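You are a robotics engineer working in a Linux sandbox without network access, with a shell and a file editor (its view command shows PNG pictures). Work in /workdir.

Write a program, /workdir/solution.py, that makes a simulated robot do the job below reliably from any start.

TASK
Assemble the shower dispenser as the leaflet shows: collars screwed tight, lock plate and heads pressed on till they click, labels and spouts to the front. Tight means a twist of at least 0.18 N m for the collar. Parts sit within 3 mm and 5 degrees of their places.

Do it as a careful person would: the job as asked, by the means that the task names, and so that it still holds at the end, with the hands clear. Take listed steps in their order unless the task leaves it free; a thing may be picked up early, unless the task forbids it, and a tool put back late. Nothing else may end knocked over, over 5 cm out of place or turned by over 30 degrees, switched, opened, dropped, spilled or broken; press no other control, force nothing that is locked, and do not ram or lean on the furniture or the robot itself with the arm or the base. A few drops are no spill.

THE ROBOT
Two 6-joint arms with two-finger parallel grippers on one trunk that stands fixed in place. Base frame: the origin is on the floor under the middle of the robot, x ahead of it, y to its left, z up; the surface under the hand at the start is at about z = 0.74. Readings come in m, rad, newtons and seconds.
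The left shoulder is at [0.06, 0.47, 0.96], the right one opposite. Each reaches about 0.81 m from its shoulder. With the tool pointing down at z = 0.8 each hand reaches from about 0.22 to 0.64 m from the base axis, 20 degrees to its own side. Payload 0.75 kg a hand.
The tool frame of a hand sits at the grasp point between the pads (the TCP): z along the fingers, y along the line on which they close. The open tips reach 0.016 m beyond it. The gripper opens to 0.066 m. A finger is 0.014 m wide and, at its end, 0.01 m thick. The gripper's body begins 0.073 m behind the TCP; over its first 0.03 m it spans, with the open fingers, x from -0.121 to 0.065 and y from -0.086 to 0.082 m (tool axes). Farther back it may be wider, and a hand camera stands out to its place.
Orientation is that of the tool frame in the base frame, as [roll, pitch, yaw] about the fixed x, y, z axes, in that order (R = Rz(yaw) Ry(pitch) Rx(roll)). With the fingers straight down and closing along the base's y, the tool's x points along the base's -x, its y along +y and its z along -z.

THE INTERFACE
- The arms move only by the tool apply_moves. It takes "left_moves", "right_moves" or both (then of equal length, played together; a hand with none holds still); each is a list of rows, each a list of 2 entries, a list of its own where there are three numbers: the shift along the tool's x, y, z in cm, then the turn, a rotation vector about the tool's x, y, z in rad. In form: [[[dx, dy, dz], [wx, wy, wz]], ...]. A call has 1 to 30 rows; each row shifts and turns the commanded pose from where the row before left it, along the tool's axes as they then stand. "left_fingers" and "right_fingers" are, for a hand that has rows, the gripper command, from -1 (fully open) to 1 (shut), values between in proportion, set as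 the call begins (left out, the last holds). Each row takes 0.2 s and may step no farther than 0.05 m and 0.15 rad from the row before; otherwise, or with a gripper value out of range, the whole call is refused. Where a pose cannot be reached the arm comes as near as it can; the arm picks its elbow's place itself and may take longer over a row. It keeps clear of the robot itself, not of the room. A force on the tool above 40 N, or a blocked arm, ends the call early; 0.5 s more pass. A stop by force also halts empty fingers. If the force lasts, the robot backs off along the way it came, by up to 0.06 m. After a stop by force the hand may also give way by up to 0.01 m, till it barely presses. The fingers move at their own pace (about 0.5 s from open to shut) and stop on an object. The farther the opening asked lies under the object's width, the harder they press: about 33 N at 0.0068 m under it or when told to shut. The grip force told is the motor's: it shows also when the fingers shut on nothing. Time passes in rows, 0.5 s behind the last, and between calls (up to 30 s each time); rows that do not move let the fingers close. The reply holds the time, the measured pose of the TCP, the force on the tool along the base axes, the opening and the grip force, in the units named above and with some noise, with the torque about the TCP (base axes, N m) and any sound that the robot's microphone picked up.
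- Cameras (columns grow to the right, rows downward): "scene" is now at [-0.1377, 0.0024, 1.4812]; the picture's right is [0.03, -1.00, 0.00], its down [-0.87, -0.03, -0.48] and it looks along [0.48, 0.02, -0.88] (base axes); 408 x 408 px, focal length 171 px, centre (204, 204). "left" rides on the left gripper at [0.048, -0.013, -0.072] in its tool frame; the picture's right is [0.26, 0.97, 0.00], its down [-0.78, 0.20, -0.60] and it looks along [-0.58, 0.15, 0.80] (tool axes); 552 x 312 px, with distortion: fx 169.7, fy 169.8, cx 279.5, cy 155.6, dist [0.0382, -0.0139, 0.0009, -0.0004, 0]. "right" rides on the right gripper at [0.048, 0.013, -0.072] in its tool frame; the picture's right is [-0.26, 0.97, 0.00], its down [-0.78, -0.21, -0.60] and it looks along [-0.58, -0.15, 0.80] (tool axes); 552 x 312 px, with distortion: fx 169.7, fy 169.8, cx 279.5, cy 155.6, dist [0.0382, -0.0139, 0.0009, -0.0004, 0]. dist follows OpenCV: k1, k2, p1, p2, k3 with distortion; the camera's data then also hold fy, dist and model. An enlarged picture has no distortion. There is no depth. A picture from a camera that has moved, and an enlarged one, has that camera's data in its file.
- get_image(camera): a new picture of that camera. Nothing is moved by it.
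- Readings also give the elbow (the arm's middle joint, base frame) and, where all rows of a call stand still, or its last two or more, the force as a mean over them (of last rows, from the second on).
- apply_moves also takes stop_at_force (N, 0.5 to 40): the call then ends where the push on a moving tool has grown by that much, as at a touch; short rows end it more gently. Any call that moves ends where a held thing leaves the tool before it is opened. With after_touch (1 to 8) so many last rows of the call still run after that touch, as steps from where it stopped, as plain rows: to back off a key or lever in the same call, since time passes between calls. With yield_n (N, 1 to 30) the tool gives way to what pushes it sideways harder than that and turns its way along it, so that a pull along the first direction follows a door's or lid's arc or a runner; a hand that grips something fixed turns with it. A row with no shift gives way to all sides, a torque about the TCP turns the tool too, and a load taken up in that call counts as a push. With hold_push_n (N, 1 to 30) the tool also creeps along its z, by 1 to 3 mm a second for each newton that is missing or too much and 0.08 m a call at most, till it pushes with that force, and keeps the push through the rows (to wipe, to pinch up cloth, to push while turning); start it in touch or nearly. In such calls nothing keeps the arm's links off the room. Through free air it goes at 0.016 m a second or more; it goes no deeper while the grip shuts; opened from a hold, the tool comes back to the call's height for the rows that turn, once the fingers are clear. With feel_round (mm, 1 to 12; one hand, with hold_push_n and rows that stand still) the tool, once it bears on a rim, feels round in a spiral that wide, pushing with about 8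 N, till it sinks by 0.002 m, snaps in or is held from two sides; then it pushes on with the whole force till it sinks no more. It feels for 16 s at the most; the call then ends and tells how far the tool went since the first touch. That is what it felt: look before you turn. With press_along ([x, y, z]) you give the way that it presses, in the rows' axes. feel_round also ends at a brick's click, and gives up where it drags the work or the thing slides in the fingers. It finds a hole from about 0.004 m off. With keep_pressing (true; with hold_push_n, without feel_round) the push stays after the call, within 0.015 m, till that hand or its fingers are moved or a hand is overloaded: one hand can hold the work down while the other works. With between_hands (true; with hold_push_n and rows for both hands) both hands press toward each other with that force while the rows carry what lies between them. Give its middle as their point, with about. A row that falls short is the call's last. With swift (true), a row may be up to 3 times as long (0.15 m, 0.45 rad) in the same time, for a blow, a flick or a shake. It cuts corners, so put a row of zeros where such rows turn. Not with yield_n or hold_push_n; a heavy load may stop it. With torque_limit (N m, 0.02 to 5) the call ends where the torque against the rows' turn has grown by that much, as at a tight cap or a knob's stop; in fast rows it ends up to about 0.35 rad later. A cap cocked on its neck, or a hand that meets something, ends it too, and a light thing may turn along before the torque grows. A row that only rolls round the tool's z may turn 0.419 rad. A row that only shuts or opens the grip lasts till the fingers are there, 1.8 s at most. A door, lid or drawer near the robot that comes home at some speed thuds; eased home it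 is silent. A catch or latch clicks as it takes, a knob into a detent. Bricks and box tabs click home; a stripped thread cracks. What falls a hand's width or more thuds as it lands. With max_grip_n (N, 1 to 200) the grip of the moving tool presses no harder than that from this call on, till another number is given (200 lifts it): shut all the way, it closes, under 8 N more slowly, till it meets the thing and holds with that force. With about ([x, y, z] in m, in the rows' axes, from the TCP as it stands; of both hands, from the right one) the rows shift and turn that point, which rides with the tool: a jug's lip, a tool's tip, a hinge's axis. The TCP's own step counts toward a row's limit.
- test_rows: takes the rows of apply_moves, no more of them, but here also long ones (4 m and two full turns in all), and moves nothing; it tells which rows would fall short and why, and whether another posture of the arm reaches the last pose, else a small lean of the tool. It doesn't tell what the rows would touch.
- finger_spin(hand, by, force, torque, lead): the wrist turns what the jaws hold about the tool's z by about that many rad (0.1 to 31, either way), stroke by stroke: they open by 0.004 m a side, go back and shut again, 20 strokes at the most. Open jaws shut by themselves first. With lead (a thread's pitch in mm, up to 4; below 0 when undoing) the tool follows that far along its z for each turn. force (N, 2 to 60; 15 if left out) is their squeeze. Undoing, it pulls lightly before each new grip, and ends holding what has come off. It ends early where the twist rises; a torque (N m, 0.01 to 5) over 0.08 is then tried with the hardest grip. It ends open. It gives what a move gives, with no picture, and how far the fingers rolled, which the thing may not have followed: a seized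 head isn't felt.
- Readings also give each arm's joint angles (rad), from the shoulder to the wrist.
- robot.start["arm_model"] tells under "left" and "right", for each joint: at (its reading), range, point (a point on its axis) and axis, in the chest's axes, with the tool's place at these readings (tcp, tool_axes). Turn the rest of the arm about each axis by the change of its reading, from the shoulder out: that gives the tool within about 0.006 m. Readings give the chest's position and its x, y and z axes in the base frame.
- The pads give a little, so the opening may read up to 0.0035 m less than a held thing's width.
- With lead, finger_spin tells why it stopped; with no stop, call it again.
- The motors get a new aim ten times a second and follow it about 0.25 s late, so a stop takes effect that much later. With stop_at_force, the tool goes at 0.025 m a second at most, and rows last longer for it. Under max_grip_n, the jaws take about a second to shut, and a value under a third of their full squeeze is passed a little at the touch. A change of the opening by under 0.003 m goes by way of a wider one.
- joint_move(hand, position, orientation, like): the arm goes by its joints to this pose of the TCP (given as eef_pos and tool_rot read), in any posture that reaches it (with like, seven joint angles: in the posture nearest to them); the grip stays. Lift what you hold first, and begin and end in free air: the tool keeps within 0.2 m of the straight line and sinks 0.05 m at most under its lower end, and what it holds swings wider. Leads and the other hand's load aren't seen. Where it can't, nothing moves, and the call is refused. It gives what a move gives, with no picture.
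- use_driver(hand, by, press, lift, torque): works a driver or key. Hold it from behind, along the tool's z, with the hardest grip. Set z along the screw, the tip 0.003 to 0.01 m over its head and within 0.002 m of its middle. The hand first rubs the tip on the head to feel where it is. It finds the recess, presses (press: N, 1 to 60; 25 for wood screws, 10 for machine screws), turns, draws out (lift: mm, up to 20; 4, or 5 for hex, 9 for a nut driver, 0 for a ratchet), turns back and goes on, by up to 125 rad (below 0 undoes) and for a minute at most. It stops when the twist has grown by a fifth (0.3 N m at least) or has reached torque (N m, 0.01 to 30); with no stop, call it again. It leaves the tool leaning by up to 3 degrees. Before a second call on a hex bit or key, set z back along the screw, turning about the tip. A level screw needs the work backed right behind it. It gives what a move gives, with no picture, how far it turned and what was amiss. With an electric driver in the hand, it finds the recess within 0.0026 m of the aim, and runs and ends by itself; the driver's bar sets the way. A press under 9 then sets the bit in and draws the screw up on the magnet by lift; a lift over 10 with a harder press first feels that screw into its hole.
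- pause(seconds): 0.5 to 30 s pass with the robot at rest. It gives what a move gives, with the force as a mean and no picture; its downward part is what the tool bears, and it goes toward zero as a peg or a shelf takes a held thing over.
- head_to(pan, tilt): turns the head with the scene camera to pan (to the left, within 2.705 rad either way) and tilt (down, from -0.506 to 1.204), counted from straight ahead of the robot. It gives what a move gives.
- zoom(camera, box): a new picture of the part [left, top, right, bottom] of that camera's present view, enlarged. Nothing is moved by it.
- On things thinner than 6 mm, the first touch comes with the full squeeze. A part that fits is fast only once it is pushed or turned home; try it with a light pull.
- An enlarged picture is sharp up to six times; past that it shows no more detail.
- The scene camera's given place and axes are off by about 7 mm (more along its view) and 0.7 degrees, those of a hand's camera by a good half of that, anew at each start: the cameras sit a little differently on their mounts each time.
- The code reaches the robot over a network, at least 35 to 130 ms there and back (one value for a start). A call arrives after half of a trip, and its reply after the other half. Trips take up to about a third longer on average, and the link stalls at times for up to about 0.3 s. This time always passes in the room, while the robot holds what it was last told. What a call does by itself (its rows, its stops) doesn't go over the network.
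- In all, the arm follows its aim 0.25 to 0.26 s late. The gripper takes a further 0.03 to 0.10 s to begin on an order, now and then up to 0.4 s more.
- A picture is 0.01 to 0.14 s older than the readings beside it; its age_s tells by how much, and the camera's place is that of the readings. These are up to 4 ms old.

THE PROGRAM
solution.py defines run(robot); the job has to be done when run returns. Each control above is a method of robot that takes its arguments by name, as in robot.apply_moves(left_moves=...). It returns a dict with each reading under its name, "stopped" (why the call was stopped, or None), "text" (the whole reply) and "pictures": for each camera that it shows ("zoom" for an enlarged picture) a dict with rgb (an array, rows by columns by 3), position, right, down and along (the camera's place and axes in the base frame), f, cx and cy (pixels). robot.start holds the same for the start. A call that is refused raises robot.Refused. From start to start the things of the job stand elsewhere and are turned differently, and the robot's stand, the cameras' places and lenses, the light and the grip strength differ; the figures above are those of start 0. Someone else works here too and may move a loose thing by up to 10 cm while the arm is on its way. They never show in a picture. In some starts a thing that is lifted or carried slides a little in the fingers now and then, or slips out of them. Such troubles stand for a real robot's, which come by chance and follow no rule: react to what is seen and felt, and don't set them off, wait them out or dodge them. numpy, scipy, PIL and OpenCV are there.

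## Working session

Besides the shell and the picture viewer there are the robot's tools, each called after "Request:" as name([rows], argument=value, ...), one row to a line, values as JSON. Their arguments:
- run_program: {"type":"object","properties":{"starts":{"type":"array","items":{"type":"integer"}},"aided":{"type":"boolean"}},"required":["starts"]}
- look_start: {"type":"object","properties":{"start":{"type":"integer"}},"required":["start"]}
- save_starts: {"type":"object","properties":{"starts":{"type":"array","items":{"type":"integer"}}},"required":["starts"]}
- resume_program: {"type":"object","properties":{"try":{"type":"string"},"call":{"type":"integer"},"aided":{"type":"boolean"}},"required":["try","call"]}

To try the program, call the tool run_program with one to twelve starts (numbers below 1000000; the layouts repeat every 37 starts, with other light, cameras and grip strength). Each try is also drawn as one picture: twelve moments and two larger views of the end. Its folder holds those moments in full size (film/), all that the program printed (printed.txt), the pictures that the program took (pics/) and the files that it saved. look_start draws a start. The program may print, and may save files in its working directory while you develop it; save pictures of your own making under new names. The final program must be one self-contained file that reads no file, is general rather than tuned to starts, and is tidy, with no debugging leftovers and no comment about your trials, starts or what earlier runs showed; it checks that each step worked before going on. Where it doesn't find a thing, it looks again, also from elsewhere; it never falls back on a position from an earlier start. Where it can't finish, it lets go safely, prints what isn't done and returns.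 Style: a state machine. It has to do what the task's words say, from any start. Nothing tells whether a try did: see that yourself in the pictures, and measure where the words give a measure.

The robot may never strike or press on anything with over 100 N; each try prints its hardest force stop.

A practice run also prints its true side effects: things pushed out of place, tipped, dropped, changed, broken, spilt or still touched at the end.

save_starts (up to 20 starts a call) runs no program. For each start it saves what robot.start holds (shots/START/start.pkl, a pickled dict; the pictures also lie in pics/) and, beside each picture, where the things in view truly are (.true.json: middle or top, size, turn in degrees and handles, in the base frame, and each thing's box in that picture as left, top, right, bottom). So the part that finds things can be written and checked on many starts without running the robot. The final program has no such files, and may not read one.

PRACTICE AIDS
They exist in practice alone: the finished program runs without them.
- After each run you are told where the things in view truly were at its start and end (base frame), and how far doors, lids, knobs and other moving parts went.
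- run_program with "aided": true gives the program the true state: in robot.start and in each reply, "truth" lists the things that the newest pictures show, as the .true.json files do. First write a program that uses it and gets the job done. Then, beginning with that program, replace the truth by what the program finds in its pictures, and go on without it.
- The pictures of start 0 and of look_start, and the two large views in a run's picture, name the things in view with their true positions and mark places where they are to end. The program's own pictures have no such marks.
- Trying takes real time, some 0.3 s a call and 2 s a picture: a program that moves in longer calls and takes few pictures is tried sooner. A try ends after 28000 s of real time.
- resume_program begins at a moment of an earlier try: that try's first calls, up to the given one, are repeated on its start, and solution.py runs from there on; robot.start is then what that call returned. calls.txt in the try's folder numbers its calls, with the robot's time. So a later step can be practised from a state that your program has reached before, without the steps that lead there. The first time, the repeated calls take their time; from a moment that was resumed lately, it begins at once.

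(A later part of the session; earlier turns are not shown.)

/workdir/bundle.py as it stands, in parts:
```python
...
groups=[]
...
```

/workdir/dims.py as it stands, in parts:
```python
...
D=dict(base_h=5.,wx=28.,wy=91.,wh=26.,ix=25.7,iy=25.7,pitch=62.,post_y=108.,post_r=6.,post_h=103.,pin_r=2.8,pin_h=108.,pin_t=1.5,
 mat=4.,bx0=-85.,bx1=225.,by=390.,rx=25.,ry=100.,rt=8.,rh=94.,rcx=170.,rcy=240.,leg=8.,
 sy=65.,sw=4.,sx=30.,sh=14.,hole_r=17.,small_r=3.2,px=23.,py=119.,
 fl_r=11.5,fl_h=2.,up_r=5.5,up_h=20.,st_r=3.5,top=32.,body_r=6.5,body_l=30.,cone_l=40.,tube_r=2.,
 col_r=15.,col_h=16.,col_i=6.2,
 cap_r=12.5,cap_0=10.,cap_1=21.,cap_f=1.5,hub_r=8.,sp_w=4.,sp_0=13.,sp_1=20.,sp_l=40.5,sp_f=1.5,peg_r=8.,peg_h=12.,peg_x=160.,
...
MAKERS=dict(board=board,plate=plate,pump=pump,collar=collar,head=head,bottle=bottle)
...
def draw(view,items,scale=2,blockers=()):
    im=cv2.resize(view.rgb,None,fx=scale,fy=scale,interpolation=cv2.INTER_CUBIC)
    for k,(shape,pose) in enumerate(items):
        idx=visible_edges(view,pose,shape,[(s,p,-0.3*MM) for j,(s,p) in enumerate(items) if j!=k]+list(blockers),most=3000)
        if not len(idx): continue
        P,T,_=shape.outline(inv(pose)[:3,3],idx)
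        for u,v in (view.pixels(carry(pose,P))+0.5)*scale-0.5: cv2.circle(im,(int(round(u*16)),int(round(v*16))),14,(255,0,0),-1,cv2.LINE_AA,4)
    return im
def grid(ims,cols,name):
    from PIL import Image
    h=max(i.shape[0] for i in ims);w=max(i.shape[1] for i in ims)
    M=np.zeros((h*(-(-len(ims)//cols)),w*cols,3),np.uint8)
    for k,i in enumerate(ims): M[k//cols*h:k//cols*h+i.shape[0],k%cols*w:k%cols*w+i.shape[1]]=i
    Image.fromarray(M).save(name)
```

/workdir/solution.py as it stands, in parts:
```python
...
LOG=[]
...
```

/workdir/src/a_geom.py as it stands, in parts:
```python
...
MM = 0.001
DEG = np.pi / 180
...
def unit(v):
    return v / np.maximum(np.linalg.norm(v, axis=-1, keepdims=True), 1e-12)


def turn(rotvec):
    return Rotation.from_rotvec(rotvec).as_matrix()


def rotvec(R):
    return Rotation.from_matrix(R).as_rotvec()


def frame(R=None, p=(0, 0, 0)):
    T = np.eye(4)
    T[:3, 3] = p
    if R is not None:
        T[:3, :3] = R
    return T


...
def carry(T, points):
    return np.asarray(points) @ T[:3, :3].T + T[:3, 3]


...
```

View /workdir/v/a.png

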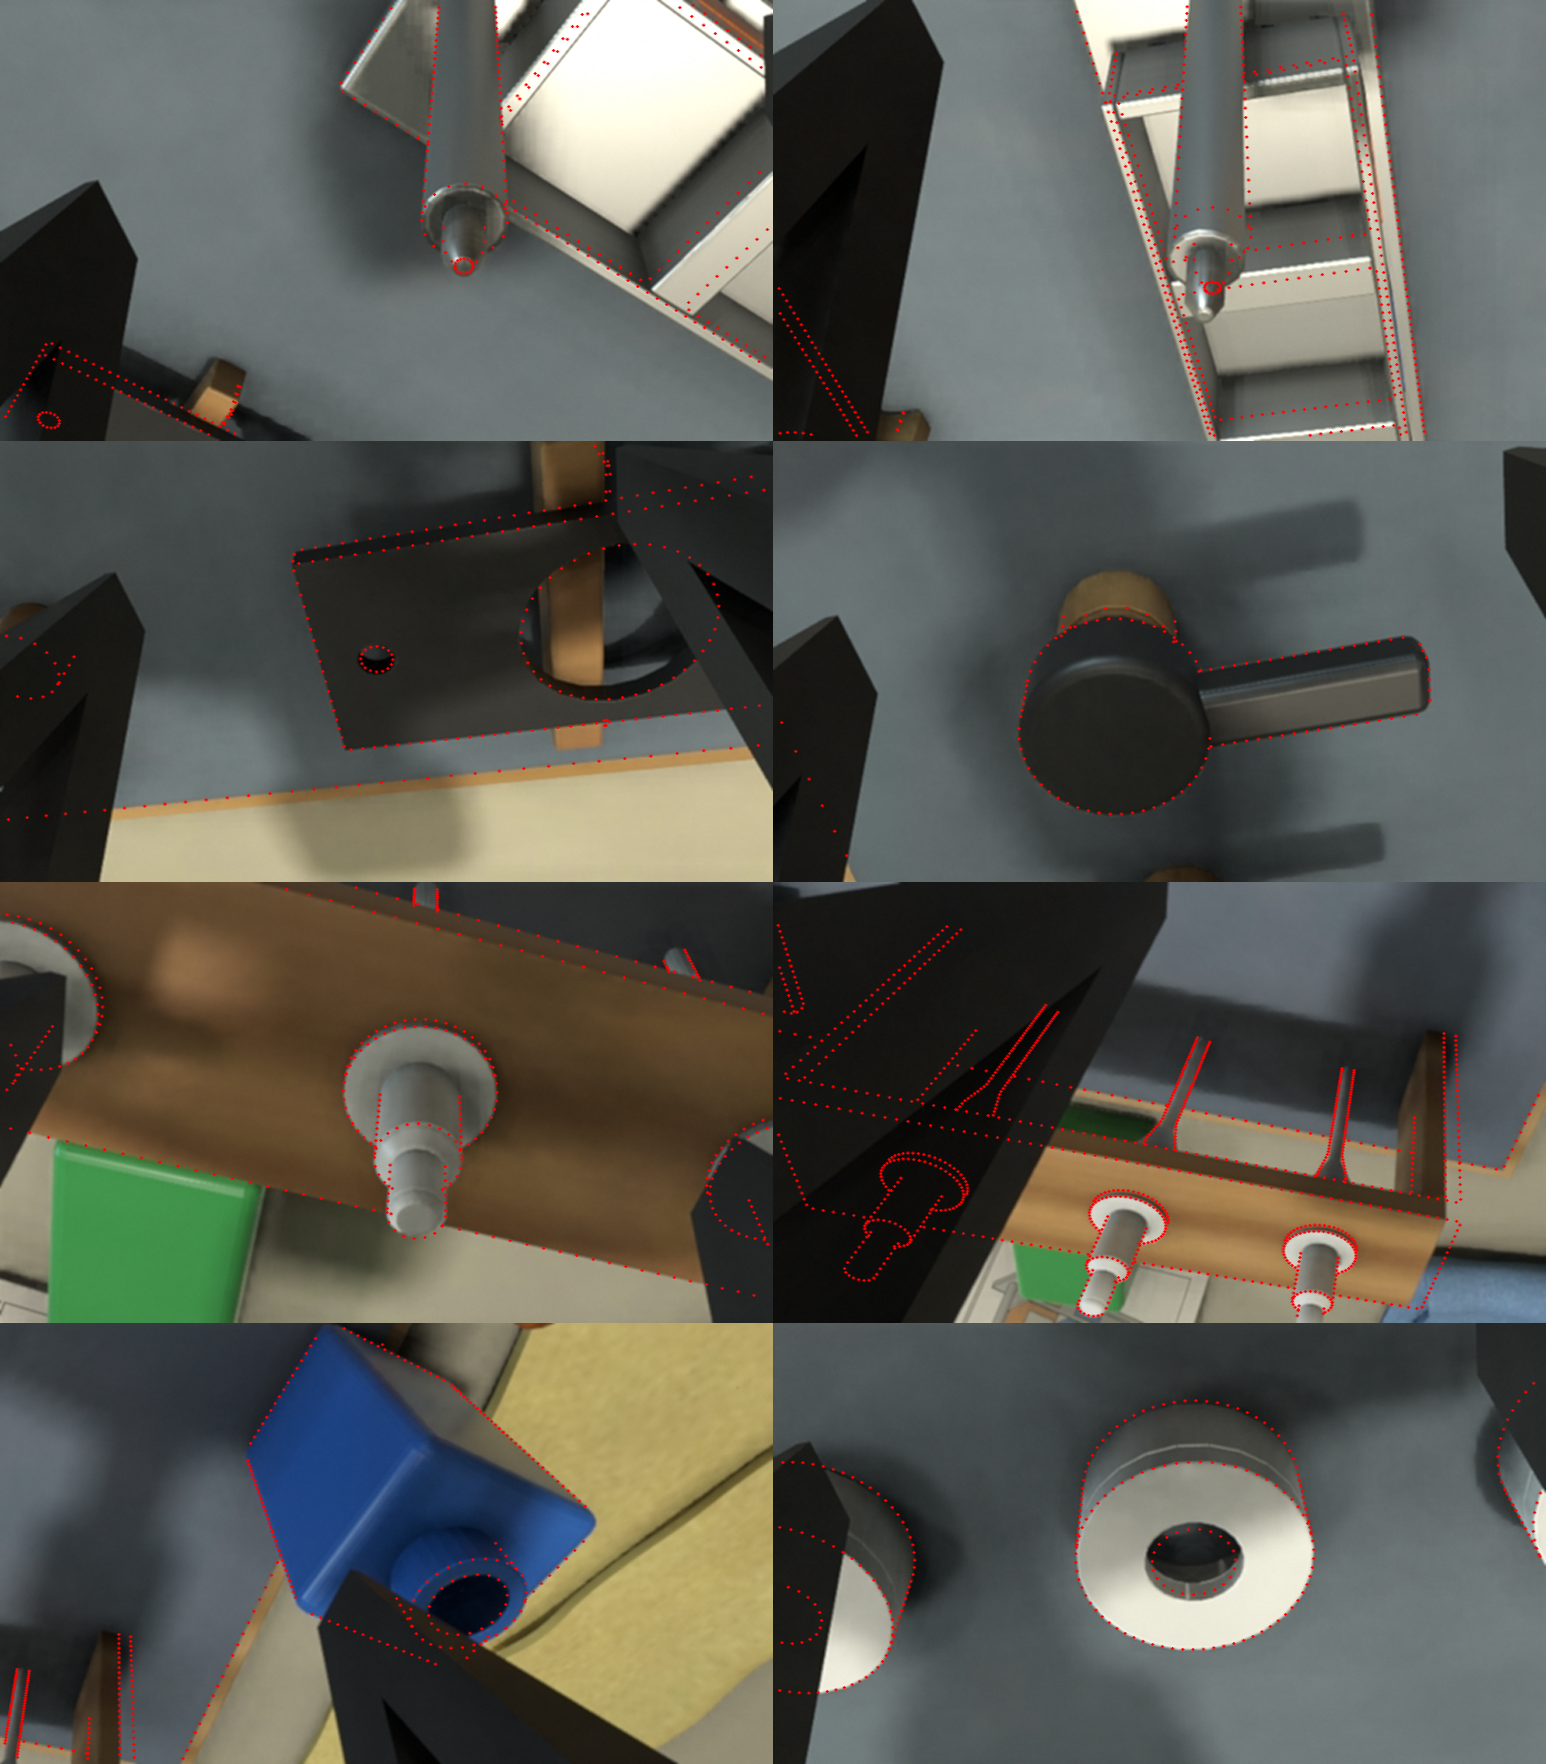

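```bash
cd /workdir; cat > t3.py <<'E'
from bundle import *
D.update(json.load(open('D.json')))
D.update(sy=70,sw=5,sx=32,ry=95,leg=8,col_i=6.6,wy=94,wh=28,base_h=6,wx=29,ix=26,iy=26,pitch=64,rt=8,b_h=90,n_r=12,b_f=3,post_r=6)
json.dump(D,open('D.json','w'))
S={k:m(D) for k,m in MAKERS.items()}
for g,C in zip(groups,pickle.load(open('C.pkl','rb'))): g['C']=C
g=groups[0]
a=draw(g['views'][2],[(S[n],inv(g['C'])@T) for n,T in g['th']],scale=4)[250:1350]
b=draw(g['views'][3],[(S[n],inv(g['C'])@T) for n,T in g['th']],scale=4)[200:1000]
grid([a,b],1,'v/a.png')
E
python3 t3.py
```

```text
(no output)
```

View /workdir/v/a.png

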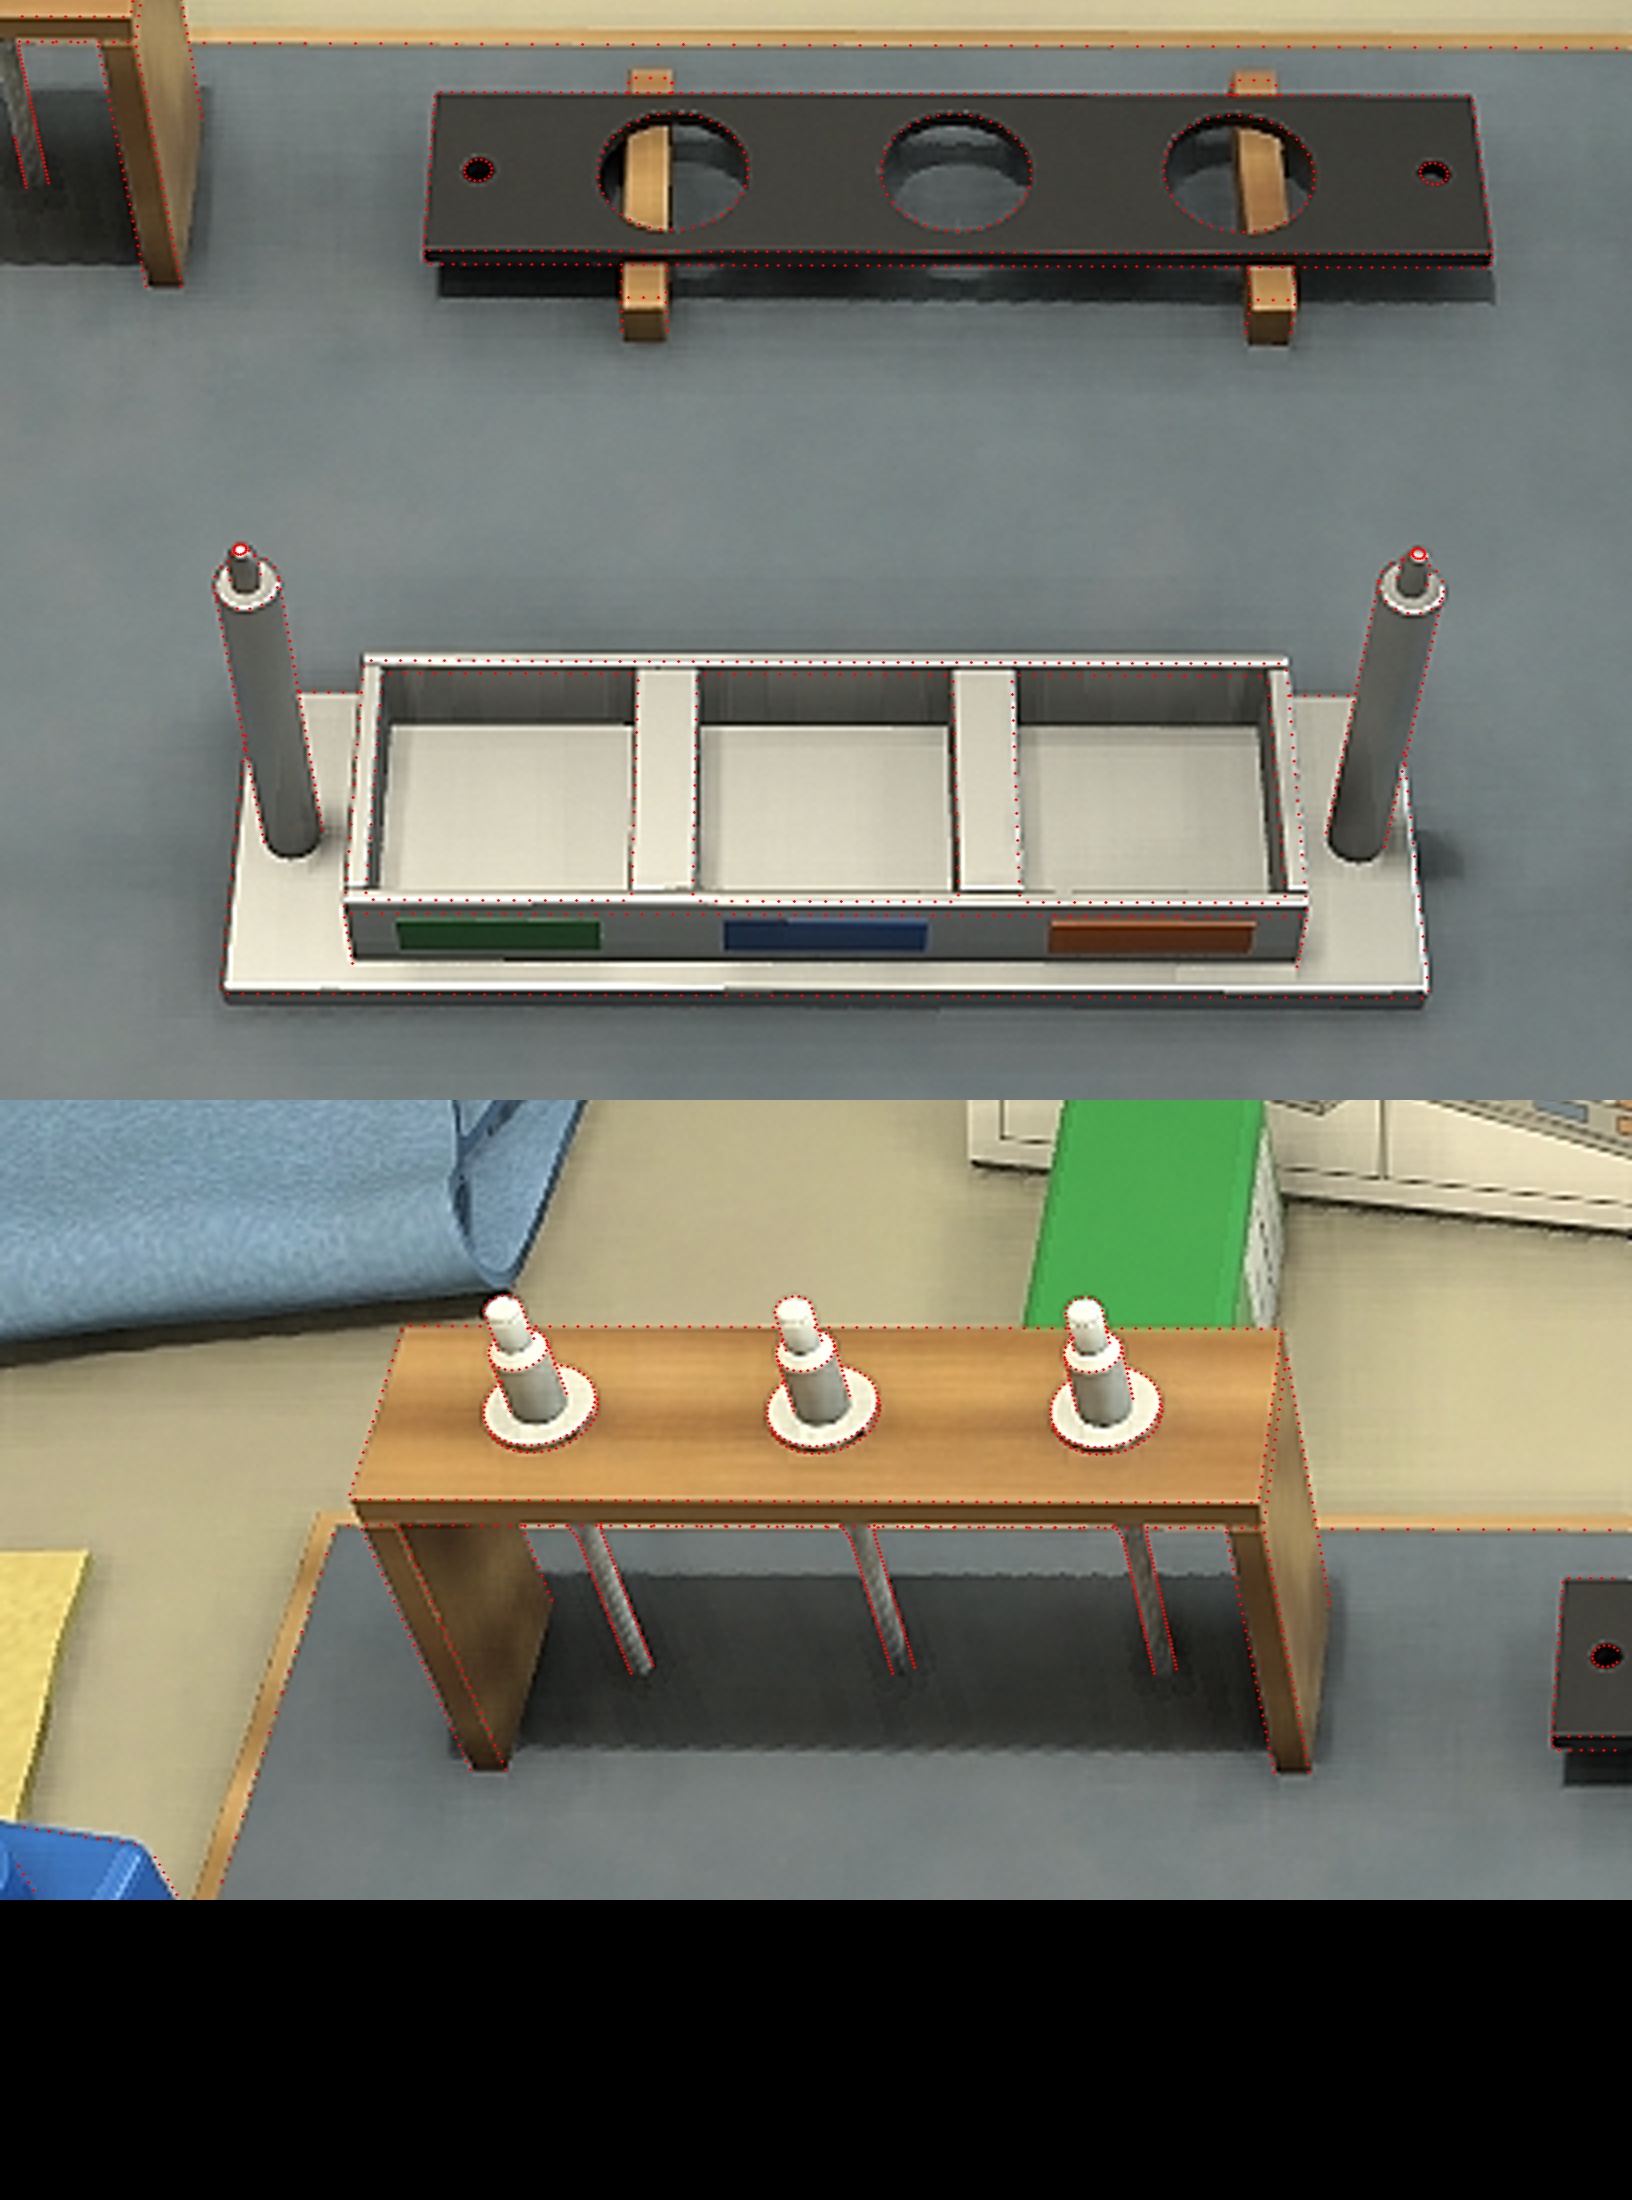

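```bash
cd /workdir; python3 - <<'E'
import json
D=json.load(open('D.json')); D.update(wh=31,sx=35,wy=93.5,ix=25.8,iy=25.8); json.dump(D,open('D.json','w'))
E
rm C.pkl; (python3 bundle.py "[5,4,3,3,3,3,2,2,2,2,1.5,1.5]" 4 > bundle.out 2>&1 &)
cat > src/c_arm.py <<'E'
# ---------------------------------------------------------------- the arm's kinematics

JOINTS = [0, 1, 3, 4, 5, 6]
DOWN = np.diag([-1.0, 1.0, -1.0])


class Chain:
    """The six joints of one arm, as the robot describes them."""

    def __init__(self, model, chest):
        self.zero = np.array(model['at'])[JOINTS]
        self.range = np.array(model['range'])[JOINTS]
        self.axes = unit(np.array(model['axis'])[JOINTS] @ chest[:3, :3].T)
        self.points = carry(chest, np.array(model['point'])[JOINTS])
        self.tool = chest @ frame(Rotation.from_matrix(np.array(model['tool_axes']).T).as_matrix(), model['tcp'])
        self.cross = np.array([np.cross(np.eye(3), a) for a in self.axes])
        self.shoulder = self.points[1]

    def forward(self, q):
        """The tool's pose, and a point on each joint's axis and its direction."""
        R, p = np.eye(3), np.zeros(3)
        points, axes = np.empty((6, 3)), np.empty((6, 3))
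        for j, angle in enumerate(q - self.zero):
            points[j], axes[j] = R @ self.points[j] + p, R @ self.axes[j]
            K = self.cross[j]
            R = R @ (np.eye(3) + np.sin(angle) * K + (1 - np.cos(angle)) * K @ K)
            p = points[j] - R @ self.points[j]
        return frame(R, p) @ self.tool, points, axes

    def jacobian(self, q):
        T, points, axes = self.forward(q)
        return T, np.vstack([np.cross(axes, T[:3, 3] - points).T, axes.T])

    def solve(self, goal, q):
        q = np.array(q, float)
        for _ in range(30):
            T, J = self.jacobian(q)
            miss = np.r_[goal[:3, 3] - T[:3, 3], rotvec(goal[:3, :3] @ T[:3, :3].T)]
            if np.abs(miss).max() < 1e-6:
                return q
            step = J.T @ np.linalg.solve(J @ J.T + 1e-7 * np.eye(6), miss)
            q += step / max(1, np.abs(step).max() / 0.4)
        return None
E
cat > explib.py <<'E'
import pickle,time
def tool(r,h): return frame(Rotation.from_euler('xyz',r[h+'_tool_rot']).as_matrix(),r[h+'_eef_pos'])
def rows(A,B,step=0.04,ang=0.12):
    rv=rotvec(A[:3,:3].T@B[:3,:3]); d=B[:3,3]-A[:3,3]
    n=int(max(1,np.ceil(np.linalg.norm(d)/step),np.ceil(np.linalg.norm(rv)/ang)))
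    return [[list(map(float,(A[:3,:3]@turn(rv*i/n)).T@d/n*100)),list(map(float,rv/n))] for i in range(n)]
def ori(p,yaw=0,tilt=0): return frame(turn(Z*yaw*DEG)@DOWN@turn(Y*tilt*DEG),p)
STILL=[[0,0,0],[0,0,0]]
E
cat > exp.py <<'E'
def run(robot):
    r=robot.start; LOG=[]
    h='left'; cmd=[tool(r,h)]
    def go(T,tag,extra=0,pre=(),**k):
        rr=[];c=cmd[0]
        for P in list(pre)+[T]: rr+=rows(c,P); c=P
        r=robot.apply_moves(**{h+'_moves':rr+[STILL]*extra},**k); cmd[0]=T
        LOG.append((tag,T,r)); return r
    def jm(T):
        r=robot.joint_move(hand=h,position=list(T[:3,3]),orientation=list(Rotation.from_matrix(T[:3,:3]).as_euler('xyz'))); cmd[0]=T; LOG.append(('jm',T,r)); return r
    robot.apply_moves(right_moves=rows(tool(r,'right'),ori([.3,-.5,1.05])))
    T0=ori([.33,.05,.92]); print(jm(T0)['text'])
    for i in range(4): LOG.append(('pause',T0,robot.pause(seconds=1)))
    for ax in range(3):
        for k in list(range(1,9))+list(range(7,-9,-1))+list(range(-7,1)):
            go(frame(p=np.eye(3)[ax]*k*1.5*MM)@T0,f'ax{ax}')
    for i in range(3): LOG.append(('pause',T0,robot.pause(seconds=3)))
    pickle.dump(dict(log=LOG,start=robot.start),open('log.pkl','wb'))
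E
cat src/a_geom.py src/b_view.py src/c_arm.py explib.py exp.py > solution.py
```

```text
(no output)
```

Request:
run_program(starts=[0])

```text
start 0: the program ran to its end; ended at 97 s after 105 calls; force stops 0; side effects: none; picture: runs/007_start0/film.png
truly, at the start (base frame, m): shampoo bottle middle [0.586, 0.184, 0.765], turned -156.0 degrees; pump middle [0.465, 0.29, 0.816], turned -90.0 degrees; conditioner bottle middle [0.334, 0.373, 0.803], turned 80.0 degrees; pump middle [0.465, 0.23, 0.816], turned -90.0 degrees; body wash bottle middle [0.249, 0.365, 0.803], turned 38.0 degrees; pump middle [0.465, 0.17, 0.816], turned -90.0 degrees; collar middle [0.29, -0.205, 0.758], turned -90.0 degrees; pump head middle [0.478, -0.24, 0.758], turned 104.0 degrees; collar middle [0.29, -0.265, 0.758], turned -90.0 degrees; pump head middle [0.441, -0.285, 0.772], turned -90.0 degrees; collar middle [0.29, -0.325, 0.758], turned -90.0 degrees; pump head middle [0.441, -0.345, 0.772], turned -90.0 degrees; lock plate middle [0.46, -0.04, 0.766], turned -90.0 degrees; dispenser bracket middle [0.295, -0.01, 0.806], turned -90.0 degrees; dispenser parts board middle [0.365, -0.01, 0.792], turned -90.0 degrees; leaflet middle [0.708, 0.022, 0.873], turned -98.0 degrees
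truly, at the end (base frame, m): shampoo bottle middle [0.586, 0.184, 0.765], turned -156.0 degrees; conditioner bottle middle [0.334, 0.373, 0.803], turned 80.0 degrees; pump middle [0.465, 0.23, 0.816], turned -90.0 degrees; body wash bottle middle [0.249, 0.365, 0.803], turned 38.0 degrees; pump middle [0.465, 0.17, 0.816], turned -90.0 degrees; collar middle [0.29, -0.205, 0.758], turned -90.0 degrees; pump head middle [0.478, -0.24, 0.758], turned 104.0 degrees; collar middle [0.29, -0.265, 0.758], turned -90.0 degrees; pump head middle [0.441, -0.285, 0.772], turned -90.0 degrees; collar middle [0.29, -0.325, 0.758], turned -90.0 degrees; pump head middle [0.441, -0.345, 0.772], turned -90.0 degrees; lock plate middle [0.46, -0.04, 0.766], turned -90.0 degrees; dispenser bracket middle [0.295, -0.01, 0.806], turned -90.0 degrees; dispenser parts board middle [0.365, -0.01, 0.792], turned -90.0 degrees; leaflet middle [0.708, 0.022, 0.873], turned -98.0 degrees
time: 3.3
left_eef_pos: [0.3287, 0.0507, 0.9174]
left_tool_rot: [3.135, -0.003, 3.138]
left_ft_force: [1.1, -2.4, 4.3]
left_moment: [0.23, 0.14, -0.01]
left_width: 0.0661
left_grip_force: 0.0
left_joint angles: [1.0, 0.548, 0.0, 1.25, 0.0, 1.351, 0.997]
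left_elbow: [0.1711, 0.2967, 1.1855]
right_eef_pos: [0.3006, -0.4995, 1.0485]
right_tool_rot: [3.131, 0.0, -3.14]
right_ft_force: [8.4, -0.2, 2.6]
right_moment: [-0.15, -0.33, 0.01]
right_width: 0.0659
right_grip_force: 0.1
right_joint angles: [-0.131, -0.382, 0.0, 1.995, 0.01, 1.532, -0.134]
right_elbow: [0.0008, -0.4632, 1.262]
chest position: [-0.0001, 0.0, 0.96]
chest axes: [[1.0, 0.0, 0.0], [0.0, 1.0, 0.0], [0.0, 0.0, 1.0]]
head pan, tilt: [0.035, 1.066]
```

```bash
cd /workdir; cat bundle.out | tail -39 | head -12; python3 -c "import matplotlib" ; cat > t4.py <<'E'
exec(''.join(open(f).read() for f in('src/a_geom.py','src/b_view.py','src/c_arm.py','explib.py')))
d=pickle.load(open('runs/007_start0/log.pkl','rb')); s=d['start']
np.set_printoptions(suppress=True,linewidth=200,precision=1)
ch=Chain(s['arm_model']['left'],frame(p=s['chest position']))
T0=d['log'][0][1]; q0=ch.solve(T0,ch.zero)
for tag,T,r in d['log']:
    M=tool(r,'left'); q=np.array(r['left_joint angles'])[JOINTS]; qc=ch.solve(T,q); qm=ch.solve(M,q)
    print(tag,'cmd',(T[:3,3]-T0[:3,3])*1e3,'pos',(M[:3,3]-T0[:3,3])*1e3,'qc',(qc-q0)*1e3,'lag',(qm-qc)*1e3, 'F',r['left_ft_force'])
E
python3 t4.py | awk 'NR<40 || NR%2==0'
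```

```text
jm cmd [0. 0. 0.] pos [-1.3  0.7 -2.6] qc [ 0. -0.  0.  0. -0.  0.] lag [ 1.9  2.7  4.3 -1.1  0.2 -1.5] F [1.1, -2.4, 4.3]
pause cmd [0. 0. 0.] pos [-1.   0.7 -3.8] qc [ 0. -0.  0. -0. -0.  0.] lag [ 1.4  4.3  5.6 -1.1 -2.8 -2. ] F [0.5, -1.8, 4.1]
pause cmd [0. 0. 0.] pos [-1.1  0.8 -4.2] qc [ 0. -0.  0. -0. -0.  0.] lag [ 1.4  4.2  7.3 -1.1 -4.3 -1.9] F [-0.5, -1.6, 4.3]
pause cmd [0. 0. 0.] pos [-1.4  1.  -4.8] qc [ 0. -0.  0. -0. -0.  0.] lag [ 1.5  5.5  7.1 -0.5 -2.6 -2. ] F [-0.4, -0.7, 3.3]
pause cmd [0. 0. 0.] pos [-1.4  1.1 -5.2] qc [ 0. -0.  0. -0. -0.  0.] lag [ 1.4  5.5  8.4 -0.5 -4.  -2.2] F [-0.7, -0.6, 3.0]
ax0 cmd [1.5 0.  0. ] pos [-0.8  1.6 -5.2] qc [-2.5  3.  -5.1 -0.   2.1 -2.5] lag [ 2.3  2.2 14.1 -0.5 -6.3 -1.2] F [-4.4, 4.5, 2.3]
ax0 cmd [3. 0. 0.] pos [-0.1  1.8 -7.7] qc [ -5.    6.  -10.3  -0.    4.3  -5. ] lag [ 3.9  6.  16.2 -1.6 -6.9 -0.4] F [-7.3, 11.8, -1.2]
ax0 cmd [4.5 0.  0. ] pos [ 0.8  1.9 -7.8] qc [ -7.5   9.1 -15.5  -0.    6.4  -7.5] lag [ 4.5  3.9 20.1 -1.  -9.6  1.1] F [-9.1, 14.0, -0.7]
ax0 cmd [6. 0. 0.] pos [ 3.   2.5 -7.7] qc [-10.   12.1 -20.7  -0.    8.6 -10. ] lag [ 2.7  3.3 20.7 -1.1 -9.7 -0.7] F [-9.3, 13.2, -1.1]
ax0 cmd [7.5 0.  0. ] pos [ 5.6  3.4 -7.4] qc [-12.5  15.2 -26.   -0.   10.8 -12.5] lag [-0.1  2.4 21.2 -1.2 -9.2 -1.5] F [-8.7, 13.7, -2.4]
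ax0 cmd [9. 0. 0.] pos [ 6.1  2.8 -8. ] qc [-15.   18.3 -31.4  -0.   13.1 -15. ] lag [ 1.7  4.2 20.3 -0.  -8.1  0.1] F [-9.8, 13.6, -2.8]
ax0 cmd [10.5  0.   0. ] pos [ 6.8  2.7 -7.4] qc [-17.5  21.4 -36.8  -0.   15.3 -17.5] lag [ 3.2  2.2 21.5 -0.1 -7.4 -0.5] F [-9.7, 14.2, -3.0]
ax0 cmd [12.  0.  0.] pos [ 8.7  2.3 -7.1] qc [-19.9  24.6 -42.2  -0.   17.6 -19.9] lag [ 2.9  4.  17.5 -0.1 -5.1 -0.7] F [-9.2, 13.8, -2.3]
ax0 cmd [10.5  0.   0. ] pos [ 8.8  2.3 -7.1] qc [-17.5  21.4 -36.8  -0.   15.3 -17.5] lag [ 0.3  7.3 11.7 -0.1 -2.7 -3.3] F [-1.0, 0.2, 1.3]
ax0 cmd [9. 0. 0.] pos [ 8.8  2.3 -7.2] qc [-15.   18.3 -31.4  -0.   13.1 -15. ] lag [-2.2 10.6  6.5 -0.1 -0.7 -5.8] F [-3.0, 4.0, 1.0]
ax0 cmd [7.5 0.  0. ] pos [ 8.4  2.7 -8.5] qc [-12.5  15.2 -26.   -0.   10.8 -12.5] lag [-4.  14.   5.1 -1.3 -1.1 -7.4] F [4.6, -7.2, 3.3]
ax0 cmd [6. 0. 0.] pos [ 6.6  2.1 -9.1] qc [-10.   12.1 -20.7  -0.    8.6 -10. ] lag [-3.2 16.1  3.4 -0.4 -1.  -8.7] F [5.6, -7.9, 3.0]
ax0 cmd [4.5 0.  0. ] pos [  4.3   2.4 -11.5] qc [ -7.5   9.1 -15.5  -0.    6.4  -7.5] lag [-2.  19.   6.8 -0.8 -2.8 -5.5] F [8.1, -10.3, 1.2]
ax0 cmd [3. 0. 0.] pos [  3.5   2.1 -11.6] qc [ -5.    6.  -10.3  -0.    4.3  -5. ] lag [-2.8 21.5  3.  -0.8 -1.5 -6.4] F [8.5, -9.7, 2.7]
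ax0 cmd [1.5 0.  0. ] pos [  2.2   2.5 -13. ] qc [-2.5  3.  -5.1 -0.   2.1 -2.5] lag [-3.6 24.6  2.5 -0.7 -0.5 -7.2] F [9.0, -12.5, 1.0]
ax0 cmd [0. 0. 0.] pos [ -0.1   2.4 -14.4] qc [ 0. -0.  0. -0. -0.  0.] lag [-2.4 26.6  3.9 -0.1 -1.2 -7.2] F [9.4, -13.9, 0.0]
ax0 cmd [-1.5  0.   0. ] pos [ -1.6   3.3 -16.5] qc [ 2.5 -3.   5.1  0.  -2.1  2.5] lag [-3.  29.8  5.9 -1.1 -1.  -8.6] F [11.2, -15.3, -0.7]
ax0 cmd [-3.  0.  0.] pos [ -3.1   2.2 -16.7] qc [ 5.1 -5.9 10.1  0.  -4.2  5.1] lag [-2.3 32.1  2.6  0.1 -1.7 -8.1] F [11.1, -16.4, -0.6]
ax0 cmd [-4.5  0.   0. ] pos [ -4.6   2.5 -18.4] qc [ 7.6 -8.9 15.1  0.  -6.2  7.6] lag [-2.1 35.7  2.4 -1.2 -1.3 -7.7] F [11.8, -17.0, -0.9]
ax0 cmd [-6.  0.  0.] pos [ -6.3   3.1 -17.5] qc [ 10.2 -11.8  20.    0.   -8.3  10.2] lag [-2.8 31.4  6.8  0.  -3.  -8.7] F [10.7, -18.0, -0.5]
ax0 cmd [-7.5  0.   0. ] pos [ -7.7   3.1 -17.4] qc [ 12.7 -14.7  24.9   0.  -10.3  12.7] lag [-3.  31.5  6.3  0.1 -2.7 -8.9] F [11.0, -16.9, -0.9]
ax0 cmd [-9.  0.  0.] pos [ -9.    2.2 -17.1] qc [ 15.3 -17.5  29.8   0.  -12.3  15.3] lag [-2.1 34.   1.1 -0.6 -0.5 -6.8] F [10.0, -15.6, -2.1]
ax0 cmd [-10.5   0.    0. ] pos [-10.3   2.8 -17. ] qc [ 17.9 -20.4  34.6   0.  -14.3  17.9] lag [-3.1 32.5  3.5 -0.5 -1.3 -6.9] F [11.5, -17.6, -1.5]
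ax0 cmd [-12.   0.   0.] pos [-12.5   3.  -17.1] qc [ 20.5 -23.2  39.4   0.  -16.2  20.5] lag [-2.1 32.3  4.3 -0.6  0.3 -5.8] F [10.6, -17.2, -1.6]
ax0 cmd [-10.5   0.    0. ] pos [-12.5   3.  -17. ] qc [ 17.9 -20.4  34.6   0.  -14.3  17.9] lag [ 0.5 29.3  9.  -0.6 -1.4 -3.3] F [6.8, -10.1, -2.5]
ax0 cmd [-9.  0.  0.] pos [-12.5   2.9 -16.8] qc [ 15.3 -17.5  29.8   0.  -12.3  15.3] lag [ 3.4 24.6 16.2 -1.2 -6.7 -0.1] F [1.7, -2.9, -4.8]
ax0 cmd [-7.5  0.   0. ] pos [-11.6   3.1 -16.1] qc [ 12.7 -14.7  24.9   0.  -10.3  12.7] lag [ 4.2 22.1 18.  -1.3 -6.   0.7] F [-4.0, 3.8, -6.0]
ax0 cmd [-6.  0.  0.] pos [ -9.8   3.  -14.9] qc [ 10.2 -11.8  20.    0.   -8.3  10.2] lag [ 3.3 18.9 19.2 -0.1 -8.  -0.4] F [-4.8, 6.0, -4.9]
ax0 cmd [-4.5  0.   0. ] pos [ -8.3   2.9 -13.3] qc [ 7.6 -8.9 15.1  0.  -6.2  7.6] lag [ 3.9 16.2 18.2 -1.3 -6.2  0.5] F [-4.2, 8.2, -3.7]
ax0 cmd [-3.  0.  0.] pos [ -6.7   2.4 -11.2] qc [ 5.1 -5.9 10.1  0.  -4.2  5.1] lag [ 4.3 13.3 15.9 -1.5 -4.5  0.9] F [-6.5, 8.8, -4.3]
ax0 cmd [-1.5  0.   0. ] pos [ -4.9   2.8 -10.7] qc [ 2.5 -3.   5.1  0.  -2.1  2.5] lag [ 2.9 10.9 18.2 -0.5 -6.2 -0.7] F [-6.3, 10.5, -3.0]
ax0 cmd [0. 0. 0.] pos [-3.5  3.  -9.8] qc [ 0. -0.  0.  0. -0.  0.] lag [ 2.8  7.6 20.7 -0.3 -7.6 -2.8] F [-7.0, 11.5, -2.6]
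ax1 cmd [0.  1.5 0. ] pos [-3.3  3.1 -9.7] qc [-1.6 -4.6  7.9 -0.  -3.3 -1.6] lag [ 4.  12.2 12.5 -0.3 -4.  -1.6] F [-1.2, 0.1, 0.3]
ax1 cmd [0. 3. 0.] pos [-2.9  3.5 -9.8] qc [-3.3 -9.2 15.7 -0.  -6.5 -3.3] lag [ 4.5 16.5  5.6 -0.4 -1.4 -1.1] F [4.2, -7.0, 2.2]
ax1 cmd [0.  4.5 0. ] pos [ -1.9   5.  -11.3] qc [ -4.9 -13.8  23.5  -0.   -9.7  -4.9] lag [ 2.7 20.8  3.4 -0.1 -2.1 -2.9] F [6.2, -10.5, 1.3]
ax1 cmd [0.  7.5 0. ] pos [ -1.8   9.  -16. ] qc [ -8.2 -22.9  38.8  -0.  -16.   -8.2] lag [ 1.4 30.4  3.6 -0.1 -1.1 -2.4] F [9.0, -15.6, 0.2]
ax1 cmd [ 0.  10.5  0. ] pos [ -2.2  12.3 -17.2] qc [-11.6 -31.8  53.9  -0.  -22.1 -11.6] lag [ 1.9 31.6  6.  -0.4 -2.5  0.2] F [9.7, -16.9, -0.6]
ax1 cmd [ 0.  10.5  0. ] pos [ -1.6  13.2 -17.4] qc [-11.6 -31.8  53.9  -0.  -22.1 -11.6] lag [-0.6 29.2 10.9  0.6 -6.6 -2.6] F [9.1, -12.6, -1.5]
ax1 cmd [0.  7.5 0. ] pos [ -1.2  12.4 -15.5] qc [ -8.2 -22.9  38.8  -0.  -16.   -8.2] lag [ -3.1  19.1  21.3  -0.9 -10.2  -6.7] F [-3.7, 5.5, -5.6]
ax1 cmd [0.  4.5 0. ] pos [ -0.7  10.3 -12.2] qc [ -4.9 -13.8  23.5  -0.   -9.7  -4.9] lag [ -5.4  10.2  24.8   0.3 -10.1  -9.2] F [-5.1, 9.3, -4.3]
ax1 cmd [0.  1.5 0. ] pos [-0.4  5.9 -7.1] qc [-1.6 -4.6  7.9 -0.  -3.3 -1.6] lag [-4.2  3.8 17.9  0.  -5.4 -8.8] F [-8.7, 14.9, -1.9]
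ax1 cmd [ 0.  -1.5  0. ] pos [-0.4  2.9 -7.3] qc [ 1.6  4.7 -8.   0.   3.3  1.6] lag [-4.1  3.8 18.5  0.1 -6.  -8.8] F [-8.6, 14.0, -3.0]
ax1 cmd [ 0.  -4.5  0. ] pos [-0.8 -0.2 -7.4] qc [  4.8  14.1 -24.1   0.   10.    4.8] lag [-2.9  1.8 22.2 -1.  -9.7 -8.3] F [-9.3, 14.4, -1.7]
ax1 cmd [ 0.  -7.5  0. ] pos [-1.2 -3.6 -7.5] qc [  8.   23.6 -40.4   0.   16.8   8. ] lag [-2.   4.3 18.4 -0.3 -5.5 -7.6] F [-8.9, 14.5, -2.0]
ax1 cmd [  0.  -10.5   0. ] pos [-1.  -6.4 -7.9] qc [ 11.2  33.2 -57.1   0.   23.8  11.2] lag [-2.5  4.2 19.8 -0.3 -6.8 -8.1] F [-8.4, 13.7, -1.8]
ax1 cmd [  0.  -10.5   0. ] pos [-2.1 -8.2 -7.9] qc [ 11.2  33.2 -57.1   0.   23.8  11.2] lag [ 1.2  7.7 13.6 -0.2 -4.2 -4.4] F [-3.3, 5.7, 0.0]
ax1 cmd [ 0.  -7.5  0. ] pos [ -2.2  -6.5 -10.2] qc [  8.   23.6 -40.4   0.   16.8   8. ] lag [ 3.1 17.7  4.3 -1.3  0.4 -2.3] F [5.9, -10.2, 2.4]
ax1 cmd [ 0.  -4.5  0. ] pos [ -2.6  -3.2 -14.9] qc [  4.8  14.1 -24.1   0.   10.    4.8] lag [ 3.6 26.3  5.9 -1.7 -1.7  0.2] F [8.7, -13.8, -0.1]
ax1 cmd [ 0.  -1.5  0. ] pos [ -2.   -0.5 -17.9] qc [ 1.6  4.7 -8.   0.   3.3  1.6] lag [ 2.3 34.7  1.9 -0.  -1.4 -1.6] F [10.8, -17.8, -0.8]
ax2 cmd [0.  0.  1.5] pos [ -1.8   1.5 -16.6] qc [ 0.  -1.2 -3.  -0.   4.3  0. ] lag [ 2.1 32.8  6.  -1.8 -4.7 -1.3] F [9.4, -15.3, -2.4]
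ax2 cmd [0.  0.  4.5] pos [ -2.3   2.3 -15.3] qc [ 0.  -3.6 -9.2 -0.  12.8  0. ] lag [ 1.9 32.6 12.3 -1.2 -8.1 -1.7] F [4.9, -8.2, -6.0]
ax2 cmd [0.  0.  7.5] pos [ -3.1   3.5 -14.6] qc [  0.   -5.9 -15.5  -0.   21.4   0. ] lag [ 1.7 33.6 18.5 -0.6 -9.  -2.2] F [1.3, -2.2, -7.5]
ax2 cmd [ 0.   0.  10.5] pos [ -2.7   3.1 -11.3] qc [  0.   -8.1 -21.9  -0.   30.1   0. ] lag [ 1.4 34.8 15.4 -0.6 -7.  -2.5] F [2.5, -3.0, -5.8]
ax2 cmd [ 0.   0.  10.5] pos [-2.9  3.6 -9.5] qc [  0.   -8.1 -21.9  -0.   30.1   0. ] lag [ 1.2 31.3 15.3 -0.6 -3.4 -2.7] F [5.5, -9.0, -3.4]
ax2 cmd [0.  0.  7.5] pos [-2.4  2.9 -9.1] qc [  0.   -5.9 -15.5  -0.   21.4   0. ] lag [ 0.9 28.6  8.3 -0.1  1.9 -3. ] F [3.7, -6.3, -1.4]
ax2 cmd [0.  0.  4.5] pos [-1.8  1.8 -9.3] qc [ 0.  -3.6 -9.2 -0.  12.8  0. ] lag [ 1.5 25.3  4.1 -1.   1.6 -2.1] F [9.2, -15.3, 1.8]
ax2 cmd [0.  0.  1.5] pos [-1.5  0.9 -9.6] qc [ 0.  -1.2 -3.  -0.   4.3  0. ] lag [ 2.  21.2  1.8 -1.1  0.8 -1.5] F [7.0, -12.7, 2.2]
ax2 cmd [ 0.   0.  -1.5] pos [ -1.5   1.6 -12.4] qc [ 0.   1.2  3.   0.  -4.2 -0. ] lag [ 1.2 19.2  4.7 -1.1 -0.  -2.2] F [7.4, -10.8, 1.4]
ax2 cmd [ 0.   0.  -4.5] pos [ -1.6   1.7 -14.5] qc [  0.    3.8   8.9   0.  -12.7  -0. ] lag [ 1.8 16.7  5.9 -2.3 -0.7 -1.4] F [6.2, -9.6, 2.0]
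ax2 cmd [ 0.   0.  -7.5] pos [ -1.3   1.4 -15.9] qc [ -0.    6.5  14.6   0.  -21.1  -0. ] lag [ 0.6 12.8  7.   0.2 -3.5 -3.1] F [4.5, -6.8, 2.7]
ax2 cmd [  0.    0.  -10.5] pos [ -1.    0.7 -16.4] qc [ -0.    9.2  20.3   0.  -29.5  -0. ] lag [ 0.9 10.7  2.   0.1  0.  -2.8] F [3.5, -5.1, 3.5]
ax2 cmd [  0.    0.  -10.5] pos [ -1.    1.2 -18.5] qc [ -0.    9.2  20.3   0.  -29.5  -0. ] lag [ 0.3 11.2  8.3  0.1 -6.8 -3.3] F [-1.3, 2.1, -0.3]
ax2 cmd [ 0.   0.  -7.5] pos [ -2.    1.9 -18.4] qc [ -0.    6.5  14.6   0.  -21.1  -0. ] lag [  2.   13.2  14.9  -1.8 -10.7  -1.2] F [0.6, -0.6, -1.8]
ax2 cmd [ 0.   0.  -4.5] pos [ -2.9   3.8 -18.2] qc [  0.    3.8   8.9   0.  -12.7  -0. ] lag [ 1.4 16.  20.  -1.6 -7.7 -1.9] F [-3.4, 5.4, -3.6]
ax2 cmd [ 0.   0.  -1.5] pos [ -2.8   3.4 -16.1] qc [ 0.   1.2  3.   0.  -4.2 -0. ] lag [ 1.  18.7 18.4  0.1 -7.7 -2.8] F [-4.4, 6.5, -4.1]
pause cmd [0. 0. 0.] pos [ -2.5   2.8 -13.8] qc [ 0. -0.  0. -0. -0.  0.] lag [ 1.4 18.1 16.5 -0.5 -8.  -2.2] F [-0.8, 0.3, -1.9]
pause cmd [0. 0. 0.] pos [ -2.1   2.2 -13.1] qc [ 0. -0.  0. -0. -0.  0.] lag [ 1.8 18.7 13.1 -1.7 -7.1 -1.5] F [0.2, 0.8, -1.3]Traceback (most recent call last):
  File "<string>", line 1, in <module>
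    import matplotlib
ModuleNotFoundError: No module named 'matplotlib'
```

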